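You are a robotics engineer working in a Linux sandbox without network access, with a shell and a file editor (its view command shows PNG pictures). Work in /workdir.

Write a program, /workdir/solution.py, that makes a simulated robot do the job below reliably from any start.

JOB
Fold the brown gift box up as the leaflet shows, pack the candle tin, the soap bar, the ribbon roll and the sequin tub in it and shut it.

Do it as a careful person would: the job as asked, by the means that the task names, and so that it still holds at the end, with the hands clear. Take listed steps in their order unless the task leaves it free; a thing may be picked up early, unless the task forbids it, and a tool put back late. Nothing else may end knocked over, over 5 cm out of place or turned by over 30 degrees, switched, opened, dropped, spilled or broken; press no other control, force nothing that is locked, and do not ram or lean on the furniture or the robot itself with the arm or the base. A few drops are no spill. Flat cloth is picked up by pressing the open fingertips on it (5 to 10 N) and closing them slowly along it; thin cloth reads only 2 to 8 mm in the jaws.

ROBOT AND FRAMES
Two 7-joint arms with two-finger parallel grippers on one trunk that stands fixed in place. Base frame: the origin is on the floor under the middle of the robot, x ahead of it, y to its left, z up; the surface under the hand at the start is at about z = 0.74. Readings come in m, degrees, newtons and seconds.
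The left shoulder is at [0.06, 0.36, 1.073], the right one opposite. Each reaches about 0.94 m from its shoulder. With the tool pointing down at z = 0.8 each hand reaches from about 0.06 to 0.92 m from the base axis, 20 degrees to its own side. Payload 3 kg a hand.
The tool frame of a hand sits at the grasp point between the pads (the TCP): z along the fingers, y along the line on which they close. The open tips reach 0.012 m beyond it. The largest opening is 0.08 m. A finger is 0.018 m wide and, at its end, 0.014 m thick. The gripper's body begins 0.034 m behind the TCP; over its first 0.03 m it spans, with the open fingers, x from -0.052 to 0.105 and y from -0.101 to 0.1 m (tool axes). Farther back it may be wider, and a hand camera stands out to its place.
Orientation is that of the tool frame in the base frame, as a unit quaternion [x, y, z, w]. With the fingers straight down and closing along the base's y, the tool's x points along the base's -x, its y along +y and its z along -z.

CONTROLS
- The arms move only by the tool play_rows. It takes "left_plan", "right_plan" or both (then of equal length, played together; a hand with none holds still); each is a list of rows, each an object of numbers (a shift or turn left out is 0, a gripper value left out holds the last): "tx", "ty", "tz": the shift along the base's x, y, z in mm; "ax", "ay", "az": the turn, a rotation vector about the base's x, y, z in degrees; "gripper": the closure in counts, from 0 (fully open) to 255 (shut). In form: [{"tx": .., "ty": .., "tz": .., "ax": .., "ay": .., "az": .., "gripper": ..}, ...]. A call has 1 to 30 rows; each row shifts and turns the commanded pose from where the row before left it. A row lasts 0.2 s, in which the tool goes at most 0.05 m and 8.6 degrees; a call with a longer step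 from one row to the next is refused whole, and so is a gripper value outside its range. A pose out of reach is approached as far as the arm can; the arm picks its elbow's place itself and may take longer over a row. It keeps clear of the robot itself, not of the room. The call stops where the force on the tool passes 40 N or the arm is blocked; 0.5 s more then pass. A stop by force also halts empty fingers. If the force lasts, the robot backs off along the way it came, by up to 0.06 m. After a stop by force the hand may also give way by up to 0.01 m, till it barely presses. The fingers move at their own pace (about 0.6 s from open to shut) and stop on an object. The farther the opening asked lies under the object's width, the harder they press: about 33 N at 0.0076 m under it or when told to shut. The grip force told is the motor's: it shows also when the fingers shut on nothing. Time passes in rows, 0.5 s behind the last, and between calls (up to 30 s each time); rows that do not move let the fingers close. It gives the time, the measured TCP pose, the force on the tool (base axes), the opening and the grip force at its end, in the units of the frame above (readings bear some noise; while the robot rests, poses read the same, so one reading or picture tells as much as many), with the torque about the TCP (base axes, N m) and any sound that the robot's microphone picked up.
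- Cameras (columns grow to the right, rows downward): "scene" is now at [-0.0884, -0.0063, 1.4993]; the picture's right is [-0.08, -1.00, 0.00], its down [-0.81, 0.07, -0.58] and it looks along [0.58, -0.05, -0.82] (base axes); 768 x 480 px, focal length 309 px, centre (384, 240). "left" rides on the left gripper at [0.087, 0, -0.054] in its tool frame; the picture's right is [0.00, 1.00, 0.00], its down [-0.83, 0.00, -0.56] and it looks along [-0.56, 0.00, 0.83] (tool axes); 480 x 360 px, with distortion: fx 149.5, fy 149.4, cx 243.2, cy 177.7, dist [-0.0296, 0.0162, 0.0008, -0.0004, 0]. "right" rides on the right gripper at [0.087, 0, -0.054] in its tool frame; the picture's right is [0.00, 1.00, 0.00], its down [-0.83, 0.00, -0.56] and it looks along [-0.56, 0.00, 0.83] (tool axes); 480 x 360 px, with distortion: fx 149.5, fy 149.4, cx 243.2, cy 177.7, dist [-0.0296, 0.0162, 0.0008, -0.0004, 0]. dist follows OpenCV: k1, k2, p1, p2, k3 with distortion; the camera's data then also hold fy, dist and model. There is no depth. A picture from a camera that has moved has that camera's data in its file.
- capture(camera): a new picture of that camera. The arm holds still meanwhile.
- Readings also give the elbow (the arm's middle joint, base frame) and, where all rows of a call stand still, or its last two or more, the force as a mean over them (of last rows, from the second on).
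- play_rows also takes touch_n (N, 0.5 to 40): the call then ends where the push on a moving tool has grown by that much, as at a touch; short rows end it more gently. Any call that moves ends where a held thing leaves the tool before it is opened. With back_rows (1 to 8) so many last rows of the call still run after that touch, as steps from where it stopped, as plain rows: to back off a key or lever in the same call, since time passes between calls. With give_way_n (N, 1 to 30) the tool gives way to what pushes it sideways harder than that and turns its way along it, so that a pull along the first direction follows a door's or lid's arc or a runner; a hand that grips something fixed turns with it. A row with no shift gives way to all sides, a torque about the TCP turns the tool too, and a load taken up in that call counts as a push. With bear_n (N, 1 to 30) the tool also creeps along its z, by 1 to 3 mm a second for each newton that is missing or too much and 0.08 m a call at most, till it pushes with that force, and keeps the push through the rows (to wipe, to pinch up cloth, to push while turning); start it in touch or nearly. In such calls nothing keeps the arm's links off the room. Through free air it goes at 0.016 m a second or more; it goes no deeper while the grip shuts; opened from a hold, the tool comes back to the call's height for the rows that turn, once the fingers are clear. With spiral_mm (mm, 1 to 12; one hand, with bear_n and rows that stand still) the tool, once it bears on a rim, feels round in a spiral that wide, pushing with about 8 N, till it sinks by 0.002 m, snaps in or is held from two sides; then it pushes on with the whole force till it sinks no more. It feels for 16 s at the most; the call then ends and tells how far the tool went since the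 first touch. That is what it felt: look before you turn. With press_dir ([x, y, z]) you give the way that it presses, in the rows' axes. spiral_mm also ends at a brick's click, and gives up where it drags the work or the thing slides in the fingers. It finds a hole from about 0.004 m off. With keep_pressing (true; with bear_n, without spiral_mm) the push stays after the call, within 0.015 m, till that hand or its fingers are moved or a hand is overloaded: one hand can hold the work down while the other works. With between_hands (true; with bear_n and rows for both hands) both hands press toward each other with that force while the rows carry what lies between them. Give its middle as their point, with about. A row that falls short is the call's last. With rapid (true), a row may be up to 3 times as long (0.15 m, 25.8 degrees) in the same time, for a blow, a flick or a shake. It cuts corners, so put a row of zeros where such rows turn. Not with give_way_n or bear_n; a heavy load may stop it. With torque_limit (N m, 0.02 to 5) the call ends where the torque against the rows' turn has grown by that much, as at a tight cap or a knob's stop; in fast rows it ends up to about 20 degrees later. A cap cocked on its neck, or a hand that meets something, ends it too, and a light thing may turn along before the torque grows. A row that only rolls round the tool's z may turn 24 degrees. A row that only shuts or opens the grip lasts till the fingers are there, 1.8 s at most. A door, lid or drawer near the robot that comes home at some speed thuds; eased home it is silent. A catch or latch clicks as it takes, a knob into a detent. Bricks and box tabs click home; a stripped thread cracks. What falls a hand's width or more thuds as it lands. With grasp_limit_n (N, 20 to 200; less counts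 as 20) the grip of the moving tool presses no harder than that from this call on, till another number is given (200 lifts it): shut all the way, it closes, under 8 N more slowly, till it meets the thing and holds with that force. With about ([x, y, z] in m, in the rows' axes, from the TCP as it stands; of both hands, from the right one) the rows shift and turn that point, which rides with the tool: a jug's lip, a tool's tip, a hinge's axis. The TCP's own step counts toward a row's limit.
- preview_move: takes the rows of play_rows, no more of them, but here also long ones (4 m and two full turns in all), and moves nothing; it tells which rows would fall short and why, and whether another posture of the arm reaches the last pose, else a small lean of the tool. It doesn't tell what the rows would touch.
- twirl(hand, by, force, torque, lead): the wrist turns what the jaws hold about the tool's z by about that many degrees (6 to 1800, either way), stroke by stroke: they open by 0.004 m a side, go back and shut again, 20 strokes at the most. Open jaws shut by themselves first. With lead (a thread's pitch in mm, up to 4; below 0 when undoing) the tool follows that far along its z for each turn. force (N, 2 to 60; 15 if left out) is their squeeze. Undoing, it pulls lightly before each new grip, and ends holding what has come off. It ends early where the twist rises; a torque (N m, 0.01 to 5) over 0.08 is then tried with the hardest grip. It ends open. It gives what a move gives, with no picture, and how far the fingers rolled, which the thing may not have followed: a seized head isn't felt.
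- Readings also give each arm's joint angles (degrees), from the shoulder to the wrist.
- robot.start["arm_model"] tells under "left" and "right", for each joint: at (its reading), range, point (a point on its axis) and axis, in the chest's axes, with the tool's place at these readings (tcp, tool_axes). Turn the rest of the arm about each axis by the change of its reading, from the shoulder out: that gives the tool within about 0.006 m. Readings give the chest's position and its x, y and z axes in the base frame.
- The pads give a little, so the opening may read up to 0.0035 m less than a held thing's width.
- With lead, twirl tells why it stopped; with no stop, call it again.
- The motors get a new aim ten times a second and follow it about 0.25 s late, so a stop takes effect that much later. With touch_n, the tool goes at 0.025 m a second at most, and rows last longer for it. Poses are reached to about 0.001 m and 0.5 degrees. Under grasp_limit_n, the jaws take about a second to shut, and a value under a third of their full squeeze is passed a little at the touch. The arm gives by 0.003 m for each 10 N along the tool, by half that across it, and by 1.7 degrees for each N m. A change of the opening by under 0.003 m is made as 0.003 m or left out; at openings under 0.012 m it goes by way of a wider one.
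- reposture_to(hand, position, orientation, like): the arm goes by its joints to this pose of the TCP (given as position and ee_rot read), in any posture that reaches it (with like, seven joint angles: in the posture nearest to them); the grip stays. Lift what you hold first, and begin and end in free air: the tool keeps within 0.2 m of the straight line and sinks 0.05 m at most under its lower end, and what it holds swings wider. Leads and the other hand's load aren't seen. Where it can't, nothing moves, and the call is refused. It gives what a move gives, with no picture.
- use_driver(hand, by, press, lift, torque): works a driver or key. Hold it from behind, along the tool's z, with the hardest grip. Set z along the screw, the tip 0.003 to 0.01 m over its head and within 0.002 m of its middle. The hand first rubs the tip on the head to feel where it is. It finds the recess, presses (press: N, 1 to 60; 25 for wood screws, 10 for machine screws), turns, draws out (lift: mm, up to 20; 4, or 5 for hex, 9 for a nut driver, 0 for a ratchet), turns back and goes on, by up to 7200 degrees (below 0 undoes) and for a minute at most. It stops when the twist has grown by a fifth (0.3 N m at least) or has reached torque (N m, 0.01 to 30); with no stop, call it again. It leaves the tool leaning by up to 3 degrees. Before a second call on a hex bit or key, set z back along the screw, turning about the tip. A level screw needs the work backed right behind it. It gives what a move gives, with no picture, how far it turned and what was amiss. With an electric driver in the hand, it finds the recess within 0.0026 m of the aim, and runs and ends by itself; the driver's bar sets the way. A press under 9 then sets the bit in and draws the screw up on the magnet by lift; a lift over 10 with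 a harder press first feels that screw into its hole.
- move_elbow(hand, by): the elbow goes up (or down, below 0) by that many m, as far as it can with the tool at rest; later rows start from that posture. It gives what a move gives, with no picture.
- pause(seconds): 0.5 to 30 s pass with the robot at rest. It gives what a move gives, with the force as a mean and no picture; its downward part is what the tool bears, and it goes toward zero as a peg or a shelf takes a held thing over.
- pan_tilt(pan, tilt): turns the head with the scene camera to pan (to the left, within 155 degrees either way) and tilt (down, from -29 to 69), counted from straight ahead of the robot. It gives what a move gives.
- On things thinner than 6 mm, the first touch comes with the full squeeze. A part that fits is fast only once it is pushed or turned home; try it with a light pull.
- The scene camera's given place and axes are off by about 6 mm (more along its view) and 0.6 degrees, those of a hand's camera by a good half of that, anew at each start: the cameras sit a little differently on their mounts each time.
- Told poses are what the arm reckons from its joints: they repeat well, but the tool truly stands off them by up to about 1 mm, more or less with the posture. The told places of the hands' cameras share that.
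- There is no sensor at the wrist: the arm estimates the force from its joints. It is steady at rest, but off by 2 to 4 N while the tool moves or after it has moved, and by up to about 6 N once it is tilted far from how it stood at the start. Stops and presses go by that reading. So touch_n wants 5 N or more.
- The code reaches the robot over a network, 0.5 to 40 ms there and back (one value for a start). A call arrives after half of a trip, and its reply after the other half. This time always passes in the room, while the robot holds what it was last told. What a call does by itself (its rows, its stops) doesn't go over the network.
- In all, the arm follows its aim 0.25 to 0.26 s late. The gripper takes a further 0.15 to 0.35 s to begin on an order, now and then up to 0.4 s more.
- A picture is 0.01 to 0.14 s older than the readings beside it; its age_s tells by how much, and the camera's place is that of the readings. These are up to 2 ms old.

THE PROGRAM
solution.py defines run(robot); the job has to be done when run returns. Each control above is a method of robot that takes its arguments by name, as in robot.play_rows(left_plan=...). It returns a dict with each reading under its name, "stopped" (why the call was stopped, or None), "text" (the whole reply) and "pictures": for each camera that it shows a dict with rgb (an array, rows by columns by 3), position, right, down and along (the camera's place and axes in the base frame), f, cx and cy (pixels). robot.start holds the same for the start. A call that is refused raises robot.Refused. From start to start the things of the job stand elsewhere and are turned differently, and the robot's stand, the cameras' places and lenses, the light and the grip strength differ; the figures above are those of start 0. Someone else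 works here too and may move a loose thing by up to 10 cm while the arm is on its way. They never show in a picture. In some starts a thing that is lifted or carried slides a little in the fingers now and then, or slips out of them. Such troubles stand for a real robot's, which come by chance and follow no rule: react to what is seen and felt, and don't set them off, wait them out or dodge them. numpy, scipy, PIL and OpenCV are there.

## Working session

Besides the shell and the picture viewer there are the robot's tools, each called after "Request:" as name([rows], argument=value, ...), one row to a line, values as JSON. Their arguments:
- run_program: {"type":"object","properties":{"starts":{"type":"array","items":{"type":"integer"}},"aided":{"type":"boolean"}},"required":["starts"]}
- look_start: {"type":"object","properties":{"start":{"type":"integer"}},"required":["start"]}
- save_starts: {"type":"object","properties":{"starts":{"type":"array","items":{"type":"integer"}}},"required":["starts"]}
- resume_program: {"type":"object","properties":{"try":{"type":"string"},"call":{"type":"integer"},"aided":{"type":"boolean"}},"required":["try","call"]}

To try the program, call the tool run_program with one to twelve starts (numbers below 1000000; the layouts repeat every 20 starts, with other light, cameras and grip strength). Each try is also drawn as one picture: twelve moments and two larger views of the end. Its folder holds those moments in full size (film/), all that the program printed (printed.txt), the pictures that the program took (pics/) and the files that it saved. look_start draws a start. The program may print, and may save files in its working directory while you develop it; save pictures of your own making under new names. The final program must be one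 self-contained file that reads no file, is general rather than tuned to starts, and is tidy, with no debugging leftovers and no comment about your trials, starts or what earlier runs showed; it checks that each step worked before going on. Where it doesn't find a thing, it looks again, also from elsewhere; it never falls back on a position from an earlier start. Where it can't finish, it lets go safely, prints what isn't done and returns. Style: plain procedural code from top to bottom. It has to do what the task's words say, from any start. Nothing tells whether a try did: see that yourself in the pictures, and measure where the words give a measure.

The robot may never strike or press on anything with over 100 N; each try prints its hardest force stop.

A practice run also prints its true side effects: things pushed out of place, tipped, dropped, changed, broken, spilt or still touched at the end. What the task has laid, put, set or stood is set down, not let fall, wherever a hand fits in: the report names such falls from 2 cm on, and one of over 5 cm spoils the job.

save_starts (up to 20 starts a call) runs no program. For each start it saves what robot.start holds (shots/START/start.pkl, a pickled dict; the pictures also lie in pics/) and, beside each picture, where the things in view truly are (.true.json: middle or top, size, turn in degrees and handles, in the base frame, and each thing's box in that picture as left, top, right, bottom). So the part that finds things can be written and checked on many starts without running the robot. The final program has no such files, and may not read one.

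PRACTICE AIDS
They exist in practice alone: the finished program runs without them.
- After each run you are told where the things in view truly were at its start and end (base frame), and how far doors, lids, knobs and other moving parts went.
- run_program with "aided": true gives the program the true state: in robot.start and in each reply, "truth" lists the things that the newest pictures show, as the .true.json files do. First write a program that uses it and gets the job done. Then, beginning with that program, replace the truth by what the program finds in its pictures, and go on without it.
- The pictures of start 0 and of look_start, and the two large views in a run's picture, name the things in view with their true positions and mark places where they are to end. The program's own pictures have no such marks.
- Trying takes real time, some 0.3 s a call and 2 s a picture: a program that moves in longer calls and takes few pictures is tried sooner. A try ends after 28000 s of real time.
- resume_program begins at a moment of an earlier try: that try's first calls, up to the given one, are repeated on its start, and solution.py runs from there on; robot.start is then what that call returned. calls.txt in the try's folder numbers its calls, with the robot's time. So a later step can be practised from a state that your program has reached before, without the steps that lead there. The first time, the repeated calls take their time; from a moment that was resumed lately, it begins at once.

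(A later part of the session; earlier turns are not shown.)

```bash
cd /workdir && cat dev/main.py
```

```text
"""Fold the gift box up, pack it and shut it.

Lengths are in mm and angles in degrees. Box coordinates start under the middle of the box's floor,
with y toward the lid and x away from the robot. A stop is (place, axes, opening) of a hand.
"""
import math
import re

import cv2
import numpy as np
from scipy.optimize import least_squares
from scipy.spatial import ConvexHull
from scipy.spatial.distance import cdist
from scipy.spatial.transform import Rotation

X, Y, Z = np.eye(3)
TABLE = 740.0
CARD = 2.8
TIP = 12.0
FINGER = 14.0
BASES = {"left": np.array([60.0, 360.0, 0.0]), "right": np.array([60.0, -360.0, 0.0])}
OUTWARD = {"left": Y, "right": -Y}
OVERHEAD = 1e6 * Z

state = {}


class Trouble(Exception):
    """A step cannot be done."""


# Shapes

def unit(v):
    return np.asarray(v, float) / np.linalg.norm(v)


def sin(degrees):
    return np.sin(np.radians(degrees))


def cos(degrees):
    return np.cos(np.radians(degrees))


def prism(outline, top, foot=0):
    """The corners of an upright convex body, from one half of its outline."""
    return np.array([(sx * x, y, z) for x, y in outline for sx in (1, -1) for z in (foot, top)], float)


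def drum(radius, top, foot=0):
    return prism([(radius * sin(a), radius * cos(a)) for a in range(0, 181, 15)], top, foot)


def frame_of(pose):
    """Origin and axes for a pose (x, y, yaw); mirrored where x would else point toward the robot."""
    axes = Rotation.from_euler("z", pose[2], degrees=True).as_matrix()
    return np.array([pose[0], pose[1], TABLE]), axes * [np.sign(axes[0, 0]) or 1, 1, 1]


def placed(body, pose):
    origin, axes = frame_of(pose)
    return origin + np.asarray(body, float) @ axes.T


def rim_of(points):
    """Points 1 mm apart round the convex outline."""
    corners = cv2.convexHull(np.float32(points[:, :2]))[:, 0]
    return np.vstack([np.linspace(a, b, round(math.dist(a, b)), endpoint=False)
                      for a, b in zip(corners, np.roll(corners, 1, 0))])


PANELS = {
    "floor": prism([(96.5, -91.5), (96.5, 144)], CARD),
    "sides": prism([(139, -149), (148.5, -131), (150, -88), (150, 87), (148.5, 129), (139, 147)], CARD),
    "front wall": prism([(91, -203.2), (94.5, -145), (94.5, -91.5)], CARD),
    "lid": prism([(93, 144), (93, 318.6)], CARD),
    "wings": prism([(92, 150), (109, 156), (123, 170), (137.7, 199), (137.7, 293), (92, 311.5)], CARD),
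    "flap": prism([(88, 317), (76, 363.2)], CARD),
}
TRAY = prism([(97.3, -92), (97.3, 87)], 55)

# A tint is (log red/green, log blue/green), counted from the table's pink.
CARD_TINT = np.array([-0.01, -0.30])
ITEMS = {
    "candle tin": dict(tint=(0.02, 0.40), within=0.17, coloured=drum(20, 26, 25), body=drum(27, 26), width=54),
    "soap bar": dict(tint=(-0.50, -0.26), within=0.20, body=prism([(35, -22), (35, 22)], 24), width=44, label=45),
    "ribbon roll": dict(tint=(0.35, 0.16), within=0.24, body=drum(22, 20), width=44),
    "sequin tub": dict(tint=(-0.03, -1.05), within=0.42, body=drum(22, 25), width=44),
}


# Moving

def measured(hand):
    reading = state["reading"]
    return np.array(reading[hand + "_position"]) * 1000, Rotation.from_quat(reading[hand + "_ee_rot"]).as_matrix()


def opening(hand):
    return 1000 * state["reading"][hand + "_gripper_width"]


def in_reach(hand, stop):
    """The stop, leaned just enough if the wrist would else come too near the shoulder or too far from it."""
    place, axes, gap = stop
    away = unit((place - BASES[hand]) * [1, 1, 0])
    for lean in sorted(np.arange(-25, 25, 0.5), key=abs):
        leaned = Rotation.from_rotvec(np.cross(Z, away) * lean, degrees=True).as_matrix() @ axes
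        fingers = leaned[:, 2]
        wrist = place - 207 * fingers - 88 * unit(away - fingers * (away @ fingers))
        if 240 < math.dist(wrist, BASES[hand] + 1073 * Z) < 707:
            return place, leaned, gap
    return stop


def rows_for(hand, stops, speed):
    """Stops one row apart; a wide turn of the wrist goes by way of the middle of its range."""
    place, axes, _ = state["aim"][hand]
    rows = []
    for new_place, new_axes, gap in stops:
        legs = [(new_place, new_axes)]
        if np.trace(axes.T @ new_axes) < -0.5:
            legs.insert(0, ((place + new_place) / 2, np.column_stack([-X, Y, -Z])))
        for end_place, end_axes in legs:
            spin = Rotation.from_matrix(end_axes @ axes.T).as_rotvec(degrees=True)
            count = math.ceil(max(1, math.dist(end_place, place) / (0.2 * speed), np.linalg.norm(spin) / 8) - 1e-6)
            for part in np.arange(1, count + 1) / count:
                turned = Rotation.from_rotvec(spin * part, degrees=True).as_matrix() @ axes
                rows.append((place + (end_place - place) * part, turned, gap))
            place, axes = end_place, end_axes
    return rows


def aim_as_measured(hands):
    for hand in hands:
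        state["aim"][hand] = (*measured(hand), state["aim"][hand][2])


def plan_for(hand, rows):
    """The steps from the hand's aim through the rows, which become its aim."""
    plan = []
    for place, axes, gap in rows:
        old_place, old_axes, _ = state["aim"][hand]
        spin = Rotation.from_matrix(axes @ old_axes.T).as_rotvec(degrees=True)
        step = dict(zip(("tx", "ty", "tz", "ax", "ay", "az"), np.round([*(place - old_place), *spin], 4).tolist()))
        plan.append(dict(step, gripper=int(round(255 * (1 - min(gap, 80) / 80)))))
        state["aim"][hand] = (place, axes, gap)
    return plan


def move_both(robot, ways, speed=200, **options):
    """Lead each hand through its stops; tells whether all of them were reached.

    A force that only just reaches the limit, or comes as the jaws shut, counts as a jolt:
    the idle hand takes its place again and the move goes on.
    """
    aims = {hand: rows_for(hand, [in_reach(hand, row) for row in rows_for(hand, stops, speed)], speed)
            for hand, stops in ways.items()}
    count = max(len(rows) for rows in aims.values())
    aims = {hand: rows + rows[-1:] * (count - len(rows)) for hand, rows in aims.items()}
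    idle = {hand: state["aim"][hand] for hand in BASES if hand not in ways}
    done = 0
    while done < count:
        plans = {hand + "_plan": plan_for(hand, rows[done:done + 30]) for hand, rows in aims.items()}
        reading = state["reading"] = robot.play_rows(**plans, **options)
        state["clicks"] += reading["text"].count("click")
        overload = re.search(r"stopped in row (\d+).* passed its limit at (\d+) N", reading["text"])
        if overload:
            aim_as_measured(BASES)
            state["jolts"] += 1
            if (int(overload[2]) > 40 and count > 1) or state["jolts"] > 3:
                raise Trouble("a hand met something")
            for hand, stop in idle.items():
                move(robot, hand, [stop], speed=25)
            done += int(overload[1]) - 1
        elif reading["stopped"] or "out of reach" in reading["text"]:
            aim_as_measured(ways)
            return False
        else:
            done += 30
    return True


def move(robot, hand, stops, speed=200, **options):
    return move_both(robot, {hand: stops}, speed, **options)


def set_jaws(robot, hand, gap, **options):
    move(robot, hand, [(*state["aim"][hand][:2], gap)], **options)
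    return opening(hand)


def at(point, camera, gap, fingers=-Z, across=0.0, side=X, ahead=0.0, pose=None):
    """The stop that puts a spot of the fingertips' end on a point of the box (or of another pose).

    The spot lies across from the jaws' middle toward side, and ahead of it toward the camera.
    """
    origin, frame = frame_of(state["box"] if pose is None else pose)
    z = unit(fingers)
    x = unit(camera - z * (camera @ z))
    y = np.cross(z, x)
    y = y if y @ side > 0 else -y
    place = origin + frame @ (np.asarray(point, float) - TIP * z - across * y - ahead * x)
    x, z = frame @ x, frame @ z
    return place, np.column_stack([x, np.cross(z, x), z]), gap


def above(hand, spot, height, roll, gap=80):
    """An upright stop over a spot of the table, the camera rolled outward from the robot's side."""
    return at((spot[0], spot[1], height), -X * cos(roll) + OUTWARD[hand] * sin(roll), gap, pose=(0, 0, 0))


def raised(stop, height):
    place, axes, gap = stop
    return np.array([place[0], place[1], max(place[2], TABLE + height)]), axes, gap


def shifted(stop, by):
    return stop[0] + by, stop[1], stop[2]


def leaning(toward, degrees):
    """The fingers' direction when the wrist leans toward a level direction."""
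    return -Z * cos(degrees) - toward * sin(degrees)


def pressed(hand, stop, sink):
    """The aim that presses straight down; the arm, as it gives, would else slide away from its base."""
    back = BASES[hand] - stop[0] * [1, 1, 0]
    return shifted(stop, sink * (0.38 * unit(back) - Z))


def over_to(hand, stop, height=90):
    """The way up, across and, once the jaws have had their time, down to a stop."""
    aim = state["aim"][hand]
    return [raised(aim, height), *[raised(stop, height)] * (1 if aim[2] == stop[2] else 7), stop]


def rise(robot, hand, height):
    move(robot, hand, [raised(state["aim"][hand], height)])


def higher_first():
    return sorted(BASES, key=lambda hand: -state["aim"][hand][0][2])


def hold(robot, hand, stop, sink, height):
    move(robot, hand, over_to(hand, shifted(stop, 8 * Z), height))
    move(robot, hand, [shifted(stop, Z), pressed(hand, stop, sink)], speed=25)


def set_elbow(robot, hand):
    """Bring the elbow, which wanders over many moves, a little outward, where the wrists have room side by side."""
    place, axes, gap = state["aim"][hand]
    heading = math.degrees(math.atan2((BASES[hand] - place) @ OUTWARD[hand], place[0] - BASES[hand][0]))
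    state["reading"] = robot.reposture_to(
        hand=hand, position=(place / 1000).tolist(), orientation=Rotation.from_matrix(axes).as_quat().tolist(),
        like=[heading - 20, 10, 20, 140, -20, 35, -70])
    state["aim"][hand] = (*measured(hand), gap)


# Seeing

def capture(robot, camera):
    """A picture with each pixel's tint; the table's pink and the card are its commonest pair of colours."""
    picture = dict(robot.capture(camera=camera)["pictures"][camera], camera=camera)
    rgb = cv2.GaussianBlur(picture["rgb"].astype(np.float32) + 1, (0, 0), 0.6)
    tint = np.log(rgb[..., [0, 2]] / rgb[..., [1]])
    if camera not in state["pink"]:
        counts = cv2.GaussianBlur(np.histogram2d(*tint.reshape(-1, 2).T, 200, [(-1, 1)] * 2)[0], (0, 0), 1.5)
        pairs = counts * np.roll(counts, np.rint(-100 * CARD_TINT).astype(int), (0, 1))
        state["pink"][camera] = np.array(np.unravel_index(pairs.argmax(), pairs.shape)) / 100 - 0.995
    picture["tint"] = (tint - state["pink"][camera]).astype(np.float32)
    picture["tint"][rgb.max(axis=2) < 35] = np.nan
    return picture


def lens(picture):
    """The camera's place and axes, corrected for the way it sits on its mount."""
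    mount = state["mount"].get(picture["camera"], np.zeros(6))
    axes = np.column_stack([picture["right"], picture["down"], picture["along"]])
    return (1000 * np.array(picture["position"]) + axes @ mount[:3],
            axes @ Rotation.from_rotvec(mount[3:], degrees=True).as_matrix())


def grid(middle, half, step):
    steps = np.arange(-(half // step), half // step + 1) * step
    return np.stack(np.meshgrid(middle[0] + steps, middle[1] + steps, [TABLE], indexing="ij"), axis=-1)[:, :, 0]


def tints_at(picture, points):
    eye, axes = lens(picture)
    x, y, depth = np.moveaxis((points - eye) @ axes, -1, 0)
    x, y = (np.clip(v / np.maximum(depth, 1e-3), -5, 5) for v in (x, y))
    k1, k2, p1, p2, k3 = picture.get("dist", [0] * 5)
    r2 = x * x + y * y
    bulge = 1 + r2 * (k1 + r2 * (k2 + r2 * k3))
    column = picture["cx"] - 0.5 + picture["f"] * (x * bulge + 2 * p1 * x * y + p2 * (r2 + 2 * x * x))
    row = picture["cy"] - 0.5 + picture.get("fy", picture["f"]) * (y * bulge + p1 * (r2 + 2 * y * y) + 2 * p2 * x * y)
    row[r2 > 4.5] = -9
    return cv2.remap(picture["tint"], np.float32(column), np.float32(row), cv2.INTER_LINEAR, borderValue=(np.nan, np.nan))


def like(tints, tint, within):
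    return np.uint8(np.linalg.norm(tints - tint, axis=-1) < within)


def beside(mask, solid, reach):
    return cv2.dilate(cv2.erode(mask, np.ones((solid, solid))), np.ones((reach, reach)))


def outside(points, eye, pose, bodies):
    """How far points of the table lie outside the outline of the bodies, as seen from the eye."""
    gaps = []
    for body in bodies:
        rays = placed(body, pose) - eye
        sides = ConvexHull(eye[:2] + rays[:, :2] * (TABLE - eye[2]) / rays[:, 2:]).equations
        gaps.append((points[..., :2] @ sides[:, :2].T + sides[:, 2]).max(axis=-1))
    return np.min(gaps, axis=0)


def card_edges(picture, pose):
    """Rays, in the camera's axes, to where card meets table."""
    points = grid(pose, 420, 1)
    tints = tints_at(picture, points)
    border = cv2.morphologyEx(np.uint8(tints[..., 1] < CARD_TINT[1] / 3), cv2.MORPH_GRADIENT, np.ones((3, 3)))
    border &= beside(like(tints, 0, 0.11), 5, 15) & beside(like(tints, CARD_TINT, 0.16), 5, 15)
    eye, axes = lens(picture)
    return (points[(border > 0) & (points[..., 0] > state["edge"] + 8)][::3] - eye) @ axes


def edge_misses(picture, rays, pose):
    eye, axes = lens(picture)
    rays = rays @ axes.T
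    return outside(eye + rays * (TABLE - eye[2]) / rays[:, 2:], eye, pose, state["bodies"].values())


def search_box(pictures, middle, half, yaws):
    """The rough pose at which the box covers the most card next to the table, and the least table."""
    step, size = 4, 420
    points, patch = grid(middle, half + size, step), grid(middle, size, step)
    views = []
    for picture in pictures:
        tints = tints_at(picture, points)
        table = like(tints, 0, 0.11)
        views.append((lens(picture)[0], np.float32(like(tints, CARD_TINT, 0.13) & beside(table, 3, 9)) - table))
    found = []
    for yaw in yaws:
        score = 0
        for eye, view in views:
            covered = outside(patch, eye, (*middle[:2], yaw), state["bodies"].values()) < 0
            score += cv2.matchTemplate(view, np.float32(covered), cv2.TM_CCORR)
        found.append((score.max(), *grid(middle, half, step).reshape(-1, 3)[score.argmax(), :2], yaw))
    return np.array(max(found)[1:])


def fit_box(pictures, pose, cameras=()):
    """Fit the pose, and the mounts of the cameras named, to the card's edges; also counts the points that fit."""
    edges = [(picture, card_edges(picture, pose)) for picture in pictures]

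    def misses(values):
        state["mount"].update(zip(cameras, values[3:].reshape(-1, 6)))
        seen = [edge_misses(picture, rays, values[:3]) * 250 / np.linalg.norm(rays, axis=1) for picture, rays in edges]
        return np.concatenate([*seen, (values[:3] - pose) / 20, values[3:] / 10])

    values = np.concatenate([pose, np.zeros(6 * len(cameras))])
    for within in (14, 6, 3):
< truncated lines 370-635 >
...t
    start = arc[0]
    move(robot, hand, over_to(hand, shifted(start, 8 * out + 6 * Z)))
    move(robot, hand, [shifted(start, 8 * out - (9 if overhangs else 2.5) * Z)], speed=12)
    level = ((measured(hand)[0] - start[0])[2] - 0.6) * Z
    depth = 3.3 if overhangs else 5
    for count in (first, len(arc))[overhangs:]:
        asked = -3
        for _ in range(5):
            move(robot, hand, [shifted(start, level + asked * out)], speed=25)
            found = (measured(hand)[0] - start[0]) @ out
            if found - asked > 0.7 * depth:
                break
            asked = max(found - 1.1 * depth, -20)
        pushes = np.interp(range(len(arc)), (first, len(arc)), (depth, 2))
        way = [shifted(stop, level + (found - push) * out) for stop, push in zip(arc[:count], pushes)]
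        move(robot, hand, way + way[-1:] * 3)
        if count < len(arc):
            clear = shifted(start, level + (found + 5) * out)
            move(robot, hand, way[:1:-1] + [raised(clear, way[2][0][2] - TABLE), shifted(clear, 3 * Z)], speed=50)
            move(robot, hand, [shifted(clear, -Z)], speed=10)
    return np.clip(found + 1, -5, 5) * out


def pinch(robot, hand, point, camera, lean=0):
    """Close the jaws lightly where a flap should stand, which also sets it upright; tells whether it is there."""
    move(robot, hand, over_to(hand, at(point, camera, 56, leaning(camera, lean)), 80))
    found = set_jaws(robot, hand, 0, grasp_limit_n=20)
    set_jaws(robot, hand, 40, grasp_limit_n=200)
    rise(robot, hand, 80)
    return 1.5 < found < 6


def crease(robot, hand, hinge, out, length, camera, final, lean=0, overhangs=False):
    """Lift a flat flap by its edge and bend it over, so far that it springs back to upright."""
    hinge = np.array([*hinge, 0.0])

    def corner(reach, height, angle):
        fingers = leaning(camera, np.interp(angle, (10, 90), (lean / 3, lean))) + np.interp(angle, (20, 90), (0.03, -0.15)) * out
        return at(hinge + reach * out + height * Z, camera, 0, fingers, -FINGER, out, 9)

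    def stands():
        return pinch(robot, hand, hinge - 10 * camera + (length - 16) * Z, camera, lean)

    offset = 0
    if state["tries"] and stands():
        move(robot, hand, over_to(hand, corner(36, length - 12, 75)))
    else:
        offset = lift_edge(robot, hand, [corner(length * cos(a), length * sin(a), a) for a in range(0, 61, 4)], out, 7, overhangs)
    way = [corner(length * cos(a) + CARD / 2, length * sin(a) - 10, a) for a in (75, 90)]
    way += [corner((length - 10) * cos(a) + CARD / 2 * sin(a), (length - 10) * sin(a) + CARD / 2 * (1 - cos(a)), a)
            for a in np.linspace(105, final, 4)]
    way = [shifted(stop, offset) for stop in way]
    move(robot, hand, way + way[-1:] * 30, speed=50)
    bent = (measured(hand)[0] - way[-1][0])[2] < 7
    move(robot, hand, way[-2:-5:-1] + [corner(8, length - 10, 105), corner(8, 68, 105)], speed=80)
    upright, pose = stands(), state["box"]
    stand_by(robot)
    return bent and upright and off_by(hinge, pose) < 7


def fold_side(robot, sx):
    front, back = stand_by(robot)
    hold_box(robot, back, (-sx * 25, 70, CARD), -X, 80)
    state["bodies"].pop("sides", None)
    return crease(robot, front, (sx * 96.5, -78), sx * X, 53.5, -Y, 166, 10, sx < 0)


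def turn_ear(robot, hand, sx):
    """Turn a front ear between the jaws; a push would tip the loose side in and jam the ear on the card below."""
    fingers = leaning(sx * X, 7)

    def on_ear(angle, gap):
        ray = Rotation.from_rotvec(sx * angle * fingers, degrees=True).apply(-Y)
        return at((sx * 96.5, -88, CARD / 2) - 32 * fingers + 34 * ray, ray, gap, fingers)

    move(robot, hand, over_to(hand, on_ear(-25, 56)))
    if 1.5 < set_jaws(robot, hand, 0, grasp_limit_n=20) < 6:
        move(robot, hand, [on_ear(angle, 0) for angle in [*range(-20, 101, 6), *[100] * 15, 90, 80, 70, 60]])
    set_jaws(robot, hand, 30, grasp_limit_n=200)


def push_ear(robot, hand, sx, sy, first, final):
    """Push an ear round, so far that it springs back to square."""
    hinge = np.array([sx * 100, sy * 88.0, 36.0])
    out, along = sx * X, sy * Y

    def push(angle):
        ray = along * cos(angle) - out * sin(angle)
        normal = out * cos(angle) + along * sin(angle)
        return at(hinge + 42 * ray + normal * (CARD / 2 + FINGER * abs(normal[0]) + 9 * abs(normal[1])), along, 0)

    move(robot, hand, over_to(hand, push(first)))
    move(robot, hand, [push(a) for a in np.linspace(first, final, 14)] + [push(final)] * 15, speed=60)
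    move(robot, hand, [push(120), push(100), push(70), raised(push(70), 90)], speed=100)


def fold_front_ears(robot):
    front, back = stand_by(robot)
    hold_box(robot, back, (0, 145, CARD), -X, 80)
    for sx in (1, -1):
        turn_ear(robot, front, sx)
        push_ear(robot, front, sx, -1, 15, 158)
    sides = [pinch(robot, front, (sx * 96, -55, 38), -Y) for sx in (-1, 1)]
    return all(sides + [pinch(robot, front, (sx * 62, -89.7, 38), -X) for sx in (1, -1)])


def roll_front_wall(robot):
    """Raise the front wall, roll its inner half over the ears and press the tabs home.

    The inner half is curled before the wall is upright, since a wall pushed past upright levers the ears into its way.
    """
    def face(wall, curl, reach):
        angles = np.array([wall, wall + curl / 2, wall + curl, wall + curl - 90])
        lengths = np.array([53.1, 7.1, reach, CARD / 2])
        return np.array([0, -91.8 - lengths @ cos(angles), CARD / 2 + lengths @ sin(angles)])

    def push(wall, curl, reach, lean):
        return at(face(wall, curl, reach), -X, 56, leaning(-Y, lean), 28 + FINGER, Y)

    def squeeze(x, wall, curl, reach, lean, slack=0):
        point = face(wall, curl, reach) + x * X
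        gap = ((point[1] + 93.2) * sin(wall) + point[2] * cos(wall)) / sin(wall + lean) + slack
        return at(point, -X, gap, leaning(-Y, lean), gap / 2, Y)

    front, back = stand_by(robot)
    hold_box(robot, back, (-56, 105, CARD), -X, 80)
    state["bodies"].pop("front wall", None)
    arc = [push(a, a, 51, -2) for a in np.linspace(0, 19, 12)]
    arc += [push(*stage) for stage in np.linspace((19, 19, 51, -2), (30, 32, 51, -8), 9)[1:]]
    lift_edge(robot, front, arc, -Y, 12)
    for stage in ((30, 42, 50, -20), (30, 60, 47, -22), (33, 82, 45, -22), (40, 102, 43, -12), (53, 102, 43, 2)):
        move(robot, front, [push(*stage)], speed=50)
    for stage in ((65, 98, 31, 20, 17), (73, 96, 30, 36, 17), (87, 84, 28, 32)):
        move(robot, front, [squeeze(0, *stage)] * 3, speed=30)
    for stage in ((87, 84, 28, 32), (87, 98, 28, 27), (86, 110, 29, 24), (86, 120, 31, 20), (86, 130, 34, 15),
                  (87, 140, 38, 10), (87, 148, 42, 5), (88, 155, 46, 0)):
        move(robot, front, [squeeze(32, *stage)] * 3, speed=30)
    state["clicks"] = 0
    for _ in range(4):
        if seat_tabs(robot, front):
            state["bodies"]["tray"] = TRAY
            return True
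    return False


def seat_tabs(robot, hand):
    """Squeeze the doubled wall, rising so that its tabs ride over the floor; tells whether both click home.

    They meet their slots only while the wall is squeezed. The palm presses them in.
    """
    def press(y, sink, gap):
        move(robot, hand, [pressed(hand, at((32, y, 10), -X, gap), sink)] * 5, speed=10)

    move(robot, hand, [at((32, -94.5 + gap / 2, 22 - gap / 3), -X, gap) for gap in np.repeat((28, 24, 20, 16, 12), 2)], speed=30)
    if 7 < set_jaws(robot, hand, 0, grasp_limit_n=20) < 12:
        for stage in ((-91, -7, 13), (-91, 1, 13), (-88.5, 1, 0), (-88.5, 8, 0)):
            press(*stage)
        press(-88.5, 8 + np.clip((27 - state["reading"][hand + "_force"][2]) / 2.2, 0, 8), 0)
        press(-88.5, 9, 18)
    move(robot, hand, [at((32, -86, 20), -X, 32)] * 4, speed=30, grasp_limit_n=200)
    return state["clicks"] >= 2


def fold_back_ears(robot):
    front, back = stand_by(robot)
    hold_box(robot, front, (0, -88.3, 56), -Y, 70, leaning(-Y, 8), ahead=5, force=16)
    for sx in (1, -1):
        push_ear(robot, back, sx, 1, -65, 155)
    return all([pinch(robot, back, (sx * 58, 87.5, 36), -X) for sx in (-1, 1)])


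def fold_near_wing(robot):
    front, back = stand_by(robot)
    hold_box(robot, back, (22, 294, CARD), Y, 80, leaning(Y, 30), ahead=9)
    return crease(robot, front, (-92, 198), -X, 45, -Y, 164, 10, True)


def fold_far_wing(robot):
    front, back = stand_by(robot)
    hold_box(robot, front, (0, 194, CARD), -X, 80, leaning(Y, 3), 54, Y)
    state["bodies"].pop("wings", None)
    return crease(robot, back, (92, 288), X, 45, Y, 164, 20)


def fold_flap(robot):
    front, back = stand_by(robot)
    hold_box(robot, front, (0, 194, CARD), -X, 80, leaning(Y, 3), 54, Y)
    state["bodies"].pop("flap", None)
    return crease(robot, back, (56, 317.2), Y, 45.5, -X, 135)


# The back wall and the lid

# The way of the hand behind the lid: back wall, lid, distance from the lid's crease, lean, roll, opening.
LID_WAY = np.array([(5, 0, 162, 45, 0, 0), (20, 2, 159, 55, 0, 0), (45, 10, 156, 55, 0, 0), (62, 14, 152, 45, 0, 0),
                    (90, 18, 135, 35, 90, 0), (90, 45, 95, 35, 90, 80), (90, 58, 62, 35, 90, 80), (90, 64, 64, 40, 90, 80)])


def lid_point(x, wall, lid, along, inward):
    angles = np.array([wall, wall + lid, wall + lid + 90])
    lengths = np.array([53, along, inward])
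    return np.array([x, 91.4 + lengths @ cos(angles), CARD / 2 + lengths @ sin(angles)])


def lid_push(wall, lid, along, lean, roll, gap):
    point = lid_point(0, wall, lid, along, -CARD / 2 - 8 * abs(sin(wall + lid + lean)))
    return at(point, -Y * cos(roll) - X * sin(roll), gap, leaning(Y, lean), (gap + FINGER) / 2 * sin(roll), -Y)


def lid_way(first, last):
    stages = np.linspace(first, last, int(abs(last - first) * 6) + 1)
    return [lid_push(*(np.interp(stage, range(len(LID_WAY)), column) for column in LID_WAY.T)) for stage in stages]


def straddle(lid, behind=0):
    """One finger on the lid and the other behind the back wall."""
    return lid_push(90, lid, (87 * cos(104 - lid) - behind - 1) / sin(lid), 104 - lid, 90, 80)


def hold_wall(robot, hand, spot, gap):
    """Hold a wall down from a hand that leans out of the lid's way."""
    hold_box(robot, hand, spot, Y, gap, leaning(-Y, 60), ahead=-9, force=14, height=110)


def behind_lid():
    return shifted(lid_way(0, 0)[0], 55 * frame_of(state["box"])[1] @ Y)


def open_lid(robot, hand):
    """Press the lid back, out of the way of the hands."""
    way = [at(lid_point(0, wall, 0, 52 - wall / 10, CARD / 2 + 3), -X, 0, leaning(-Y, 0.6 * wall)) for wall in range(70, -1, -10)]
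    move(robot, hand, over_to(hand, way[0], 260))
    move(robot, hand, way + way[-1:] * 12 + way[:-5:-1], speed=80)


def raise_back_wall(robot):
    """Lift the lid by a wing till a hand fits under it, push the back wall upright, and open the lid for packing."""
    def on_wing(wall, gap):
        return at(lid_point(sx * 92, wall, wall / 5, 125, 24), Y, gap, leaning(Y, 20 - wall))

    front, back = stand_by(robot)
    sx = 1 if state["box"][0] < 520 else -1
    hold_wall(robot, front, (sx * 96.5, -52, 52.5), 0)
    move(robot, back, over_to(back, on_wing(0, 30)))
    if not 1.5 < set_jaws(robot, back, 0, grasp_limit_n=20) < 6:
        return False
    state["bodies"] = {"tray": TRAY}
    move(robot, back, [on_wing(wall, 0) for wall in [*range(5, 56, 5), *[55] * 10, 45, 35, 22]], speed=100)
    set_jaws(robot, back, 30, grasp_limit_n=200)
    move(robot, back, over_to(back, behind_lid(), 200))
    move(robot, back, lid_way(0, 0) * 3 + lid_way(0, 4) + lid_way(4, 4) * 5, speed=100)
    upright = card_share(capture(robot, front), [lid_point(x, 90, 18, 45, 0) for x in range(-80, 81, 10)]) > 0.8
    move(robot, back, lid_way(4, 0.5) + [behind_lid()], speed=100)
    open_lid(robot, back)
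    return upright


def lid_is_shut(robot):
    """From the front, the lid's round label lies level over the box; from behind, no card stands over the front wall."""
    front, back = (capture(robot, hand) for hand in stand_by(robot))
    bare = card_share(front, [(x, y, 56) for x in (-20, 0, 20) for y in range(-30, 41, 10)])
    ajar = card_share(back, [(x, -80, 66) for x in range(-60, 61, 10)])
    return bare < 0.1 and ajar < 0.3


def shut_lid(robot):
    """Swing the lid over, bend its flap in behind the front wall with the other hand, and lay it home."""
    def tuck(*spots):
        move(robot, front, [at((0, y, z), Y, 70, leaning(-Y, 60), ahead=-9) for y, z in spots], speed=35)

    front, back = stand_by(robot)
    hold_wall(robot, front, (0, -91.5, 55), 70)
    move(robot, back, over_to(back, behind_lid(), 200), grasp_limit_n=200)
    move(robot, back, lid_way(0, 0) * 3 + lid_way(0, 7), speed=100)
    move(robot, back, [straddle(64)], speed=30)
    tuck((-90, 59), (-130, 62), (-130, 76))
    move(robot, back, [straddle(72)], speed=60)
    tuck((-112, 72), (-99, 63), (-86, 60))
    move(robot, back, [straddle(lid) for lid in np.arange(72.5, 78.1, 0.5)])
    tuck((-110, 62))
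    move(robot, back, [straddle(lid) for lid in range(79, 94)] + [straddle(93)] * 15)
    move(robot, back, [straddle(88, 5), straddle(80, 5)], speed=40)
    move(robot, back, [raised(straddle(80, 15), 170)])
    return lid_is_shut(robot)


# The job

STEPS = [
    ("find the box", survey),
    *((f"make room by the {name}", put_aside, name) for name in ITEMS),
    ("slide the box square", slide_box),
    ("fold the far side up", fold_side, 1),
    ("fold the near side up", fold_side, -1),
    ("fold the front ears in", fold_front_ears),
    ("fold the front wall up and roll it over", roll_front_wall),
    ("fold the back ears in", fold_back_ears),
    ("fold the near wing in", fold_near_wing),
    ("fold the far wing in", fold_far_wing),
    ("fold the flap in", fold_flap),
    ("fold the back wall up", raise_back_wall),
    *((f"pack the {name}", pack, name) for name in ITEMS),
    ("shut the lid", shut_lid),
]


def attempt(robot, step, *details):
    """Do a step, up to five times, till its check passes; gives None, or else why it failed."""
    for tries in range(5):
        state.update(tries=tries, jolts=0)
        try:
            if step(robot, *details):
                return None
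            reason = "its check failed"
        except (Trouble, robot.Refused) as trouble:
            reason = str(trouble)
        aim_as_measured(BASES)
        for hand in higher_first():
            let_go(robot, hand)
    return reason


def run(robot):
    state.update(reading=robot.start, clicks=0, edge=0, pink={}, mount={}, items={}, slots=[], bodies=dict(PANELS))
    state["aim"] = {hand: (*measured(hand), opening(hand)) for hand in BASES}
    for number, (words, *step) in enumerate(STEPS):
        reason = attempt(robot, *step)
        if reason:
            print(f"Could not {words}: {reason}. Not done:", "; ".join(rest[0] for rest in STEPS[number:]))
            return
    print("The box is folded, packed and shut.")
```

```bash
cd /workdir && sed -n 366,640p dev/main.py
```

```text
    values = np.concatenate([pose, np.zeros(6 * len(cameras))])
    for within in (14, 6, 3):
        edges = [(picture, rays[abs(edge_misses(picture, rays, values[:3])) < within]) for picture, rays in edges]
        values = least_squares(misses, values, loss="cauchy", f_scale=within / 4, xtol=1e-5).x
    return values[:3], np.sum(abs(misses(values)) < 1.5)


def track_box(robot, hands):
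    """The box's pose, found anew near where it was. One camera alone may have its view blocked."""
    pictures = [capture(robot, hand) for hand in hands]
    old = state["box"]
    near, near_count = fit_box(pictures, old)
    far, far_count = fit_box(pictures, search_box(pictures, old, 120, old[2] + np.arange(-30, 31, 3)))
    if max(near_count, far_count) > 100:
        return far if far_count > 1.4 * near_count else near
    if len(pictures) > 1:
        raise Trouble("the box is not in view")
    return old


def off_by(points, pose):
    """How far these points of the box lie, at the most, from where this other pose puts them."""
    return np.linalg.norm(placed(points, state["box"]) - placed(points, pose), axis=-1).max()


def card_share(picture, points):
    """The share of these points of the box in whose direction the picture shows card."""
    return like(tints_at(picture, placed([points], state["box"])), CARD_TINT, 0.16).mean()


def spot_item(pictures, name):
    """Note the pose of the patch of the item's colour that fits its outline best; tells whether one fits."""
    item = ITEMS[name]
    body = item.get("coloured", item["body"])
    found = [(np.inf,)]
    for picture in pictures:
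        eye = lens(picture)[0]
        points = grid(eye, 1.6 * (eye[2] - TABLE), 1)
        mask = beside(like(tints_at(picture, points), item["tint"], item["within"]), 3, 3)
        count, patches = cv2.connectedComponents(cv2.dilate(mask, np.ones([item.get("label", 9)] * 2)))
        for patch in range(1, count):
            inside = points[(patches == patch) & (mask > 0)]
            if 600 < len(inside) < 12000:
                rim = rim_of(inside)
                middle, (length, width), yaw = cv2.minAreaRect(np.float32(rim))
                guess = [*middle, yaw + 90 * (width > length), 0]
                fit = least_squares(lambda v: outside(rim, eye, v, [body]) - v[3], guess, max_nfev=20)
                found.append((fit.fun.std() + abs(fit.x[3]) / 4, *fit.x[:3]))
    misfit, *pose = min(found)
    if misfit < 3:
        state["items"][name] = np.array(pose)
    return misfit < 3


def map_table(pictures, scene):
    """Note the table's front edge, its spots with room round them, and those of the leaflet behind the box."""
    points = grid((650, 0), 750, 3)
    pink = [beside(like(tints_at(picture, points), 0, 0.13), 3, 3) for picture in (*pictures, scene)]
    state["edge"] = points[np.argmin(np.cumsum(np.any(pink[:-1], axis=0).sum(axis=1) - 80)), 0, 0] + 1
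    table = np.any(pink, axis=0) | (outside(points, OVERHEAD, state["box"], PANELS.values()) < 0)
    table = cv2.morphologyEx(np.uint8(table & (points[..., 0] > state["edge"])), cv2.MORPH_CLOSE, np.ones((41, 41)))
    spots = points[::3, ::3, :2]
    state["roomy"] = spots[cv2.erode(table, np.ones((41, 41)))[::3, ::3] > 0]
    state["tall"] = spots[(table[::3, ::3] == 0) & (spots[..., 0] > state["edge"] + 300) & (abs(spots[..., 1]) < 550)]


def look_down(robot, middle, spread, height=275, roll=0):
    """Pictures from both hands, held to the left and right of a spot."""
    middle = np.clip([middle[0], middle[1], 0], (400, -150, 0), (720, 150, 0))
    move_both(robot, {hand: over_to(hand, above(hand, middle + spread * out, height, roll), height)
                      for hand, out in OUTWARD.items()})
    return [capture(robot, hand) for hand in BASES]


def survey(robot):
    """Find the flat box, learn from it how the hands' cameras sit, and find the table and the items."""
    yaws = range(-90, 270, 4)
    pose = search_box([capture(robot, "scene")], (550, 0), 400, yaws)
    high = look_down(robot, placed((-30, 80, 0), pose), 270)
    scene = capture(robot, "scene")
    pose, count = fit_box(high[:1], search_box([*high, scene], (550, 0), 400, yaws))
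    if count < 250:
        return False
    middle = placed((0, 80, 0), pose)
    low = look_down(robot, middle, 160, 140, -60) + look_down(robot, middle, 130, 130, 90)
    state["box"], count = fit_box(high + low, pose, list(BASES))
    state["hands"] = ("right", "left") if cos(pose[2]) > 0 else ("left", "right")
    map_table(high, scene)
    for name in ITEMS:
        spot_item(high, name)
    return count > 2600


def search_item(robot, name):
    for ahead, spread in ((110, 300), (180, 450), (150, 150), (260, 320)):
        if spot_item(look_down(robot, (state["edge"] + ahead, 0), spread), name):
            return
    raise Trouble(f"the {name} is not to be seen")


def stand_by(robot):
    """Look at the box from over both of its ends; gives the hand at its front and the one at its lid."""
    front, back = state["hands"]
    stops = {front: at((0, -170, 130), -Y, 80), back: at((20, 300, 150), Y, 80)}
    for hand in higher_first():
        aim = state["aim"][hand]
        move(robot, hand, [raised(aim, 110), (stops[hand][0] + 70 * OUTWARD[hand], aim[1], 80)], grasp_limit_n=200)
    move_both(robot, {hand: [stop] for hand, stop in stops.items()})
    for hand in BASES:
        set_elbow(robot, hand)
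    state["box"] = track_box(robot, BASES)
    return front, back


def hold_box(robot, hand, *spot, force=27, height=90, **details):
    """Press on a spot of the box, given as for at(), and make sure that the box has stayed in place."""
    stop = at(*spot, **details)
    hold(robot, hand, stop, force / 3, height)
    missing = force - state["reading"][hand + "_force"][2]
    move(robot, hand, [pressed(hand, stop, force / 3 + min(missing / 2.5, 6))], speed=25)
    if off_by(TRAY, track_box(robot, BASES.keys() - {hand})) > 11:
        raise Trouble("the box has moved")


# Carrying the items

def room_for(name, stop):
    """The room that a hand at this stop has from the other things, as far as it matters."""
    place, axes, _ = stop
    low = [rim_of(placed(ITEMS[other]["body"], pose)) for other, pose in state["items"].items() if other != name]
    if "tray" in state["bodies"]:
        low.append(rim_of(placed(TRAY, state["box"])))
    fingers = place + np.outer((-1, 1), axes[:, 1]) * (ITEMS[name]["width"] / 2 + 16)
    body = place + np.array([(105, 0), (-52, 0), (25, 102), (25, -102), (-25, 102), (-25, -102)]) @ axes[:, :2].T
    return min(cdist(fingers[:, :2], np.vstack(low)).min() - 14, cdist(body[:, :2], state["tall"]).min(initial=12))


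def is_under(robot, hand, name, within):
    """Find the item anew, from elsewhere if need be; tells whether it lies under the hand."""
    if not spot_item([capture(robot, hand)], name):
        search_item(robot, name)
        return False
    return math.dist(state["items"][name][:2], state["aim"][hand][0][:2]) < within


def grip(robot, hand, name):
    """Settle over the item by the hand's camera and take it; tells whether it is in the jaws."""
    width = ITEMS[name]["width"]

    def over_item(height):
        pose = state["items"][name]
        rolls = [(45 - OUTWARD[hand][1] * pose[2]) % 180 - 45] if name == "soap bar" else (90, 60, 120, 30, 0, -30)
        return max((above(hand, pose, height, roll, width + 18) for roll in rolls), key=lambda stop: room_for(name, stop))

    for _ in range(5):
        move(robot, hand, over_to(hand, (*over_item(75)[:2], 80), 130))
        if (is_under(robot, hand, name, 8) and move(robot, hand, [over_item(75), over_item(32)], speed=120)
                and is_under(robot, hand, name, 5)):
            in_box = outside(state["items"][name], OVERHEAD, state["box"], [TRAY]) < 0
            return (move(robot, hand, [over_item(32), over_item(8.5 + CARD * in_box)], touch_n=8)
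                    and abs(set_jaws(robot, hand, 0, grasp_limit_n=20) - width) < 6)
    return False


def set_down(robot, hand, stop):
    move(robot, hand, [shifted(stop, 14 * Z)], speed=100)
    move(robot, hand, [stop], touch_n=6)
    set_jaws(robot, hand, opening(hand) + 8)
    rise(robot, hand, 90)


def carry(robot, hand, name, goal, height):
    """Bring the item to the goal stop, with the TCP that high on the way; tells whether it is seen there."""
    if grip(robot, hand, name):
        lifted = raised(state["aim"][hand], height)
        drawn_back = shifted(lifted, min(0, state["edge"] + 260 - lifted[0][0]) * X)
        if move(robot, hand, [lifted, drawn_back, raised(goal, height)], speed=150) and opening(hand) > 15:
            set_down(robot, hand, goal)
            set_jaws(robot, hand, 80)
            state["items"][name][:2] = goal[0][:2]
            return is_under(robot, hand, name, 12)
        state["items"][name][:2] = measured(hand)[0][:2]
    let_go(robot, hand)
    return False


def let_go(robot, hand):
    """Put down what the hand may still hold, open it and lift it clear."""
    place, axes, gap = state["aim"][hand]
    laden = gap == 0 and opening(hand) > 30
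    if laden:
        move(robot, hand, [(np.array([place[0], place[1], TABLE + 20]), axes, 0)], touch_n=6)
    set_jaws(robot, hand, opening(hand) + (10 if laden else 40), grasp_limit_n=200)
    rise(robot, hand, 130)


def hand_for(name):
    return "left" if state["items"][name][1] > state["box"][1] else "right"


def work_pose():
    """Square to the table, well clear of the leaflet, with the near flaps past the table's edge."""
    x = state["edge"] + np.interp(state["edge"], (240, 340, 450, 540), (120, 112, 112, 101))
    lid_side = np.sign(cos(state["box"][2]))
    return np.array([x, lid_side * np.interp(x, (400, 640), (0, -62)), 90 - 90 * lid_side])


def clear_of_work(spots):
    """How far spots lie outside what the box and the hands sweep."""
    start, goal = state["box"], work_pose()
    along = (spots[:, 1] - goal[1]) * cos(goal[2])
    swept = [outside(spots, OVERHEAD, pose, PANELS.values()) - 55 for pose in np.linspace(start, goal, 6)]
    return np.min([np.maximum(along - 495, -350 - along), *swept], axis=0)


def put_aside(robot, name):
    for other in ITEMS:
        if other not in state["items"]:
            search_item(robot, other)
    place = state["items"][name][None, :2]
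    if clear_of_work(place)[0] > 0:
        return True
    hand, spots = hand_for(name), state["roomy"]
    reach = cdist(spots, [BASES[hand][:2]])[:, 0]
    apart = cdist(spots, [pose[:2] for other, pose in state["items"].items() if other != name]).min(axis=1)
    spots = spots[(clear_of_work(spots) > 12) & (apart > 100) & (reach > 330) & (reach < 740)]
    spots = spots[cdist(spots, state["tall"]).min(axis=1, initial=999) > 130]
    if not len(spots):
        raise Trouble(f"there is no room for the {name}")
    return carry(robot, hand, name, above(hand, spots[cdist(spots, place).argmin()], 8, 90, 0), 56)


def pack(robot, name):
    front, _ = stand_by(robot)
    hand = hand_for(name)
    rows = (-30, 38) if hand == front else (38, -30)
    slot = next((x, y) for y in rows for x in (34, -38) if (x, y) not in state["slots"])
    goal = at((*slot, CARD + 8.3), -Y if hand == front else Y, 0)
    done = carry(robot, hand, name, goal, 92 if hand == front else 125)
    if done:
        state["slots"].append(slot)
    return done


# Folding

def slide_box(robot):
    """Slide the flat box to the work pose under one fingertip of each hand; it lags a little at each go."""
    spots = dict(zip(stand_by(robot), [(50, -20, CARD), (50, 250, CARD)]))
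    for _ in range(3):
        for hand, spot in spots.items():
            hold(robot, hand, at(spot, -X, 0), sink=3, height=40)
        start, goal = state["box"], work_pose()
        poses = np.linspace(start, goal, int(math.dist(start[:2], goal[:2]) / 6 + abs(start[2] - goal[2])) + 2)
        move_both(robot, {hand: [pressed(hand, at(spot, -X, 0, pose=pose), 3) for pose in poses]
                          for hand, spot in spots.items()})
        stand_by(robot)
        if np.all(abs(state["box"] - goal) < (5, 10, 1)):
            return True
    return False


def lift_edge(robot, hand, arc, out, first, overhangs=False):
    """Push a fingertip against the cut edge of a flap and raise it by friction; gives how far off the edge lay.

    On the table, a short lift to the arc's stop number first leaves the edge high enough for a sure one.
    """
    out = frame_of(state["box"])[1] @ out
    start = arc[0]
    move(robot, hand, over_to(hand, shifted(start, 8 * out + 6 * Z)))
    move(robot, hand, [shifted(start, 8 * out - (9 if overhangs else 2.5) * Z)], speed=12)
    level = ((measured(hand)[0] - start[0])[2] - 0.6) * Z
    depth = 3.3 if overhangs else 5
    for count in (first, len(arc))[overhangs:]:
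```

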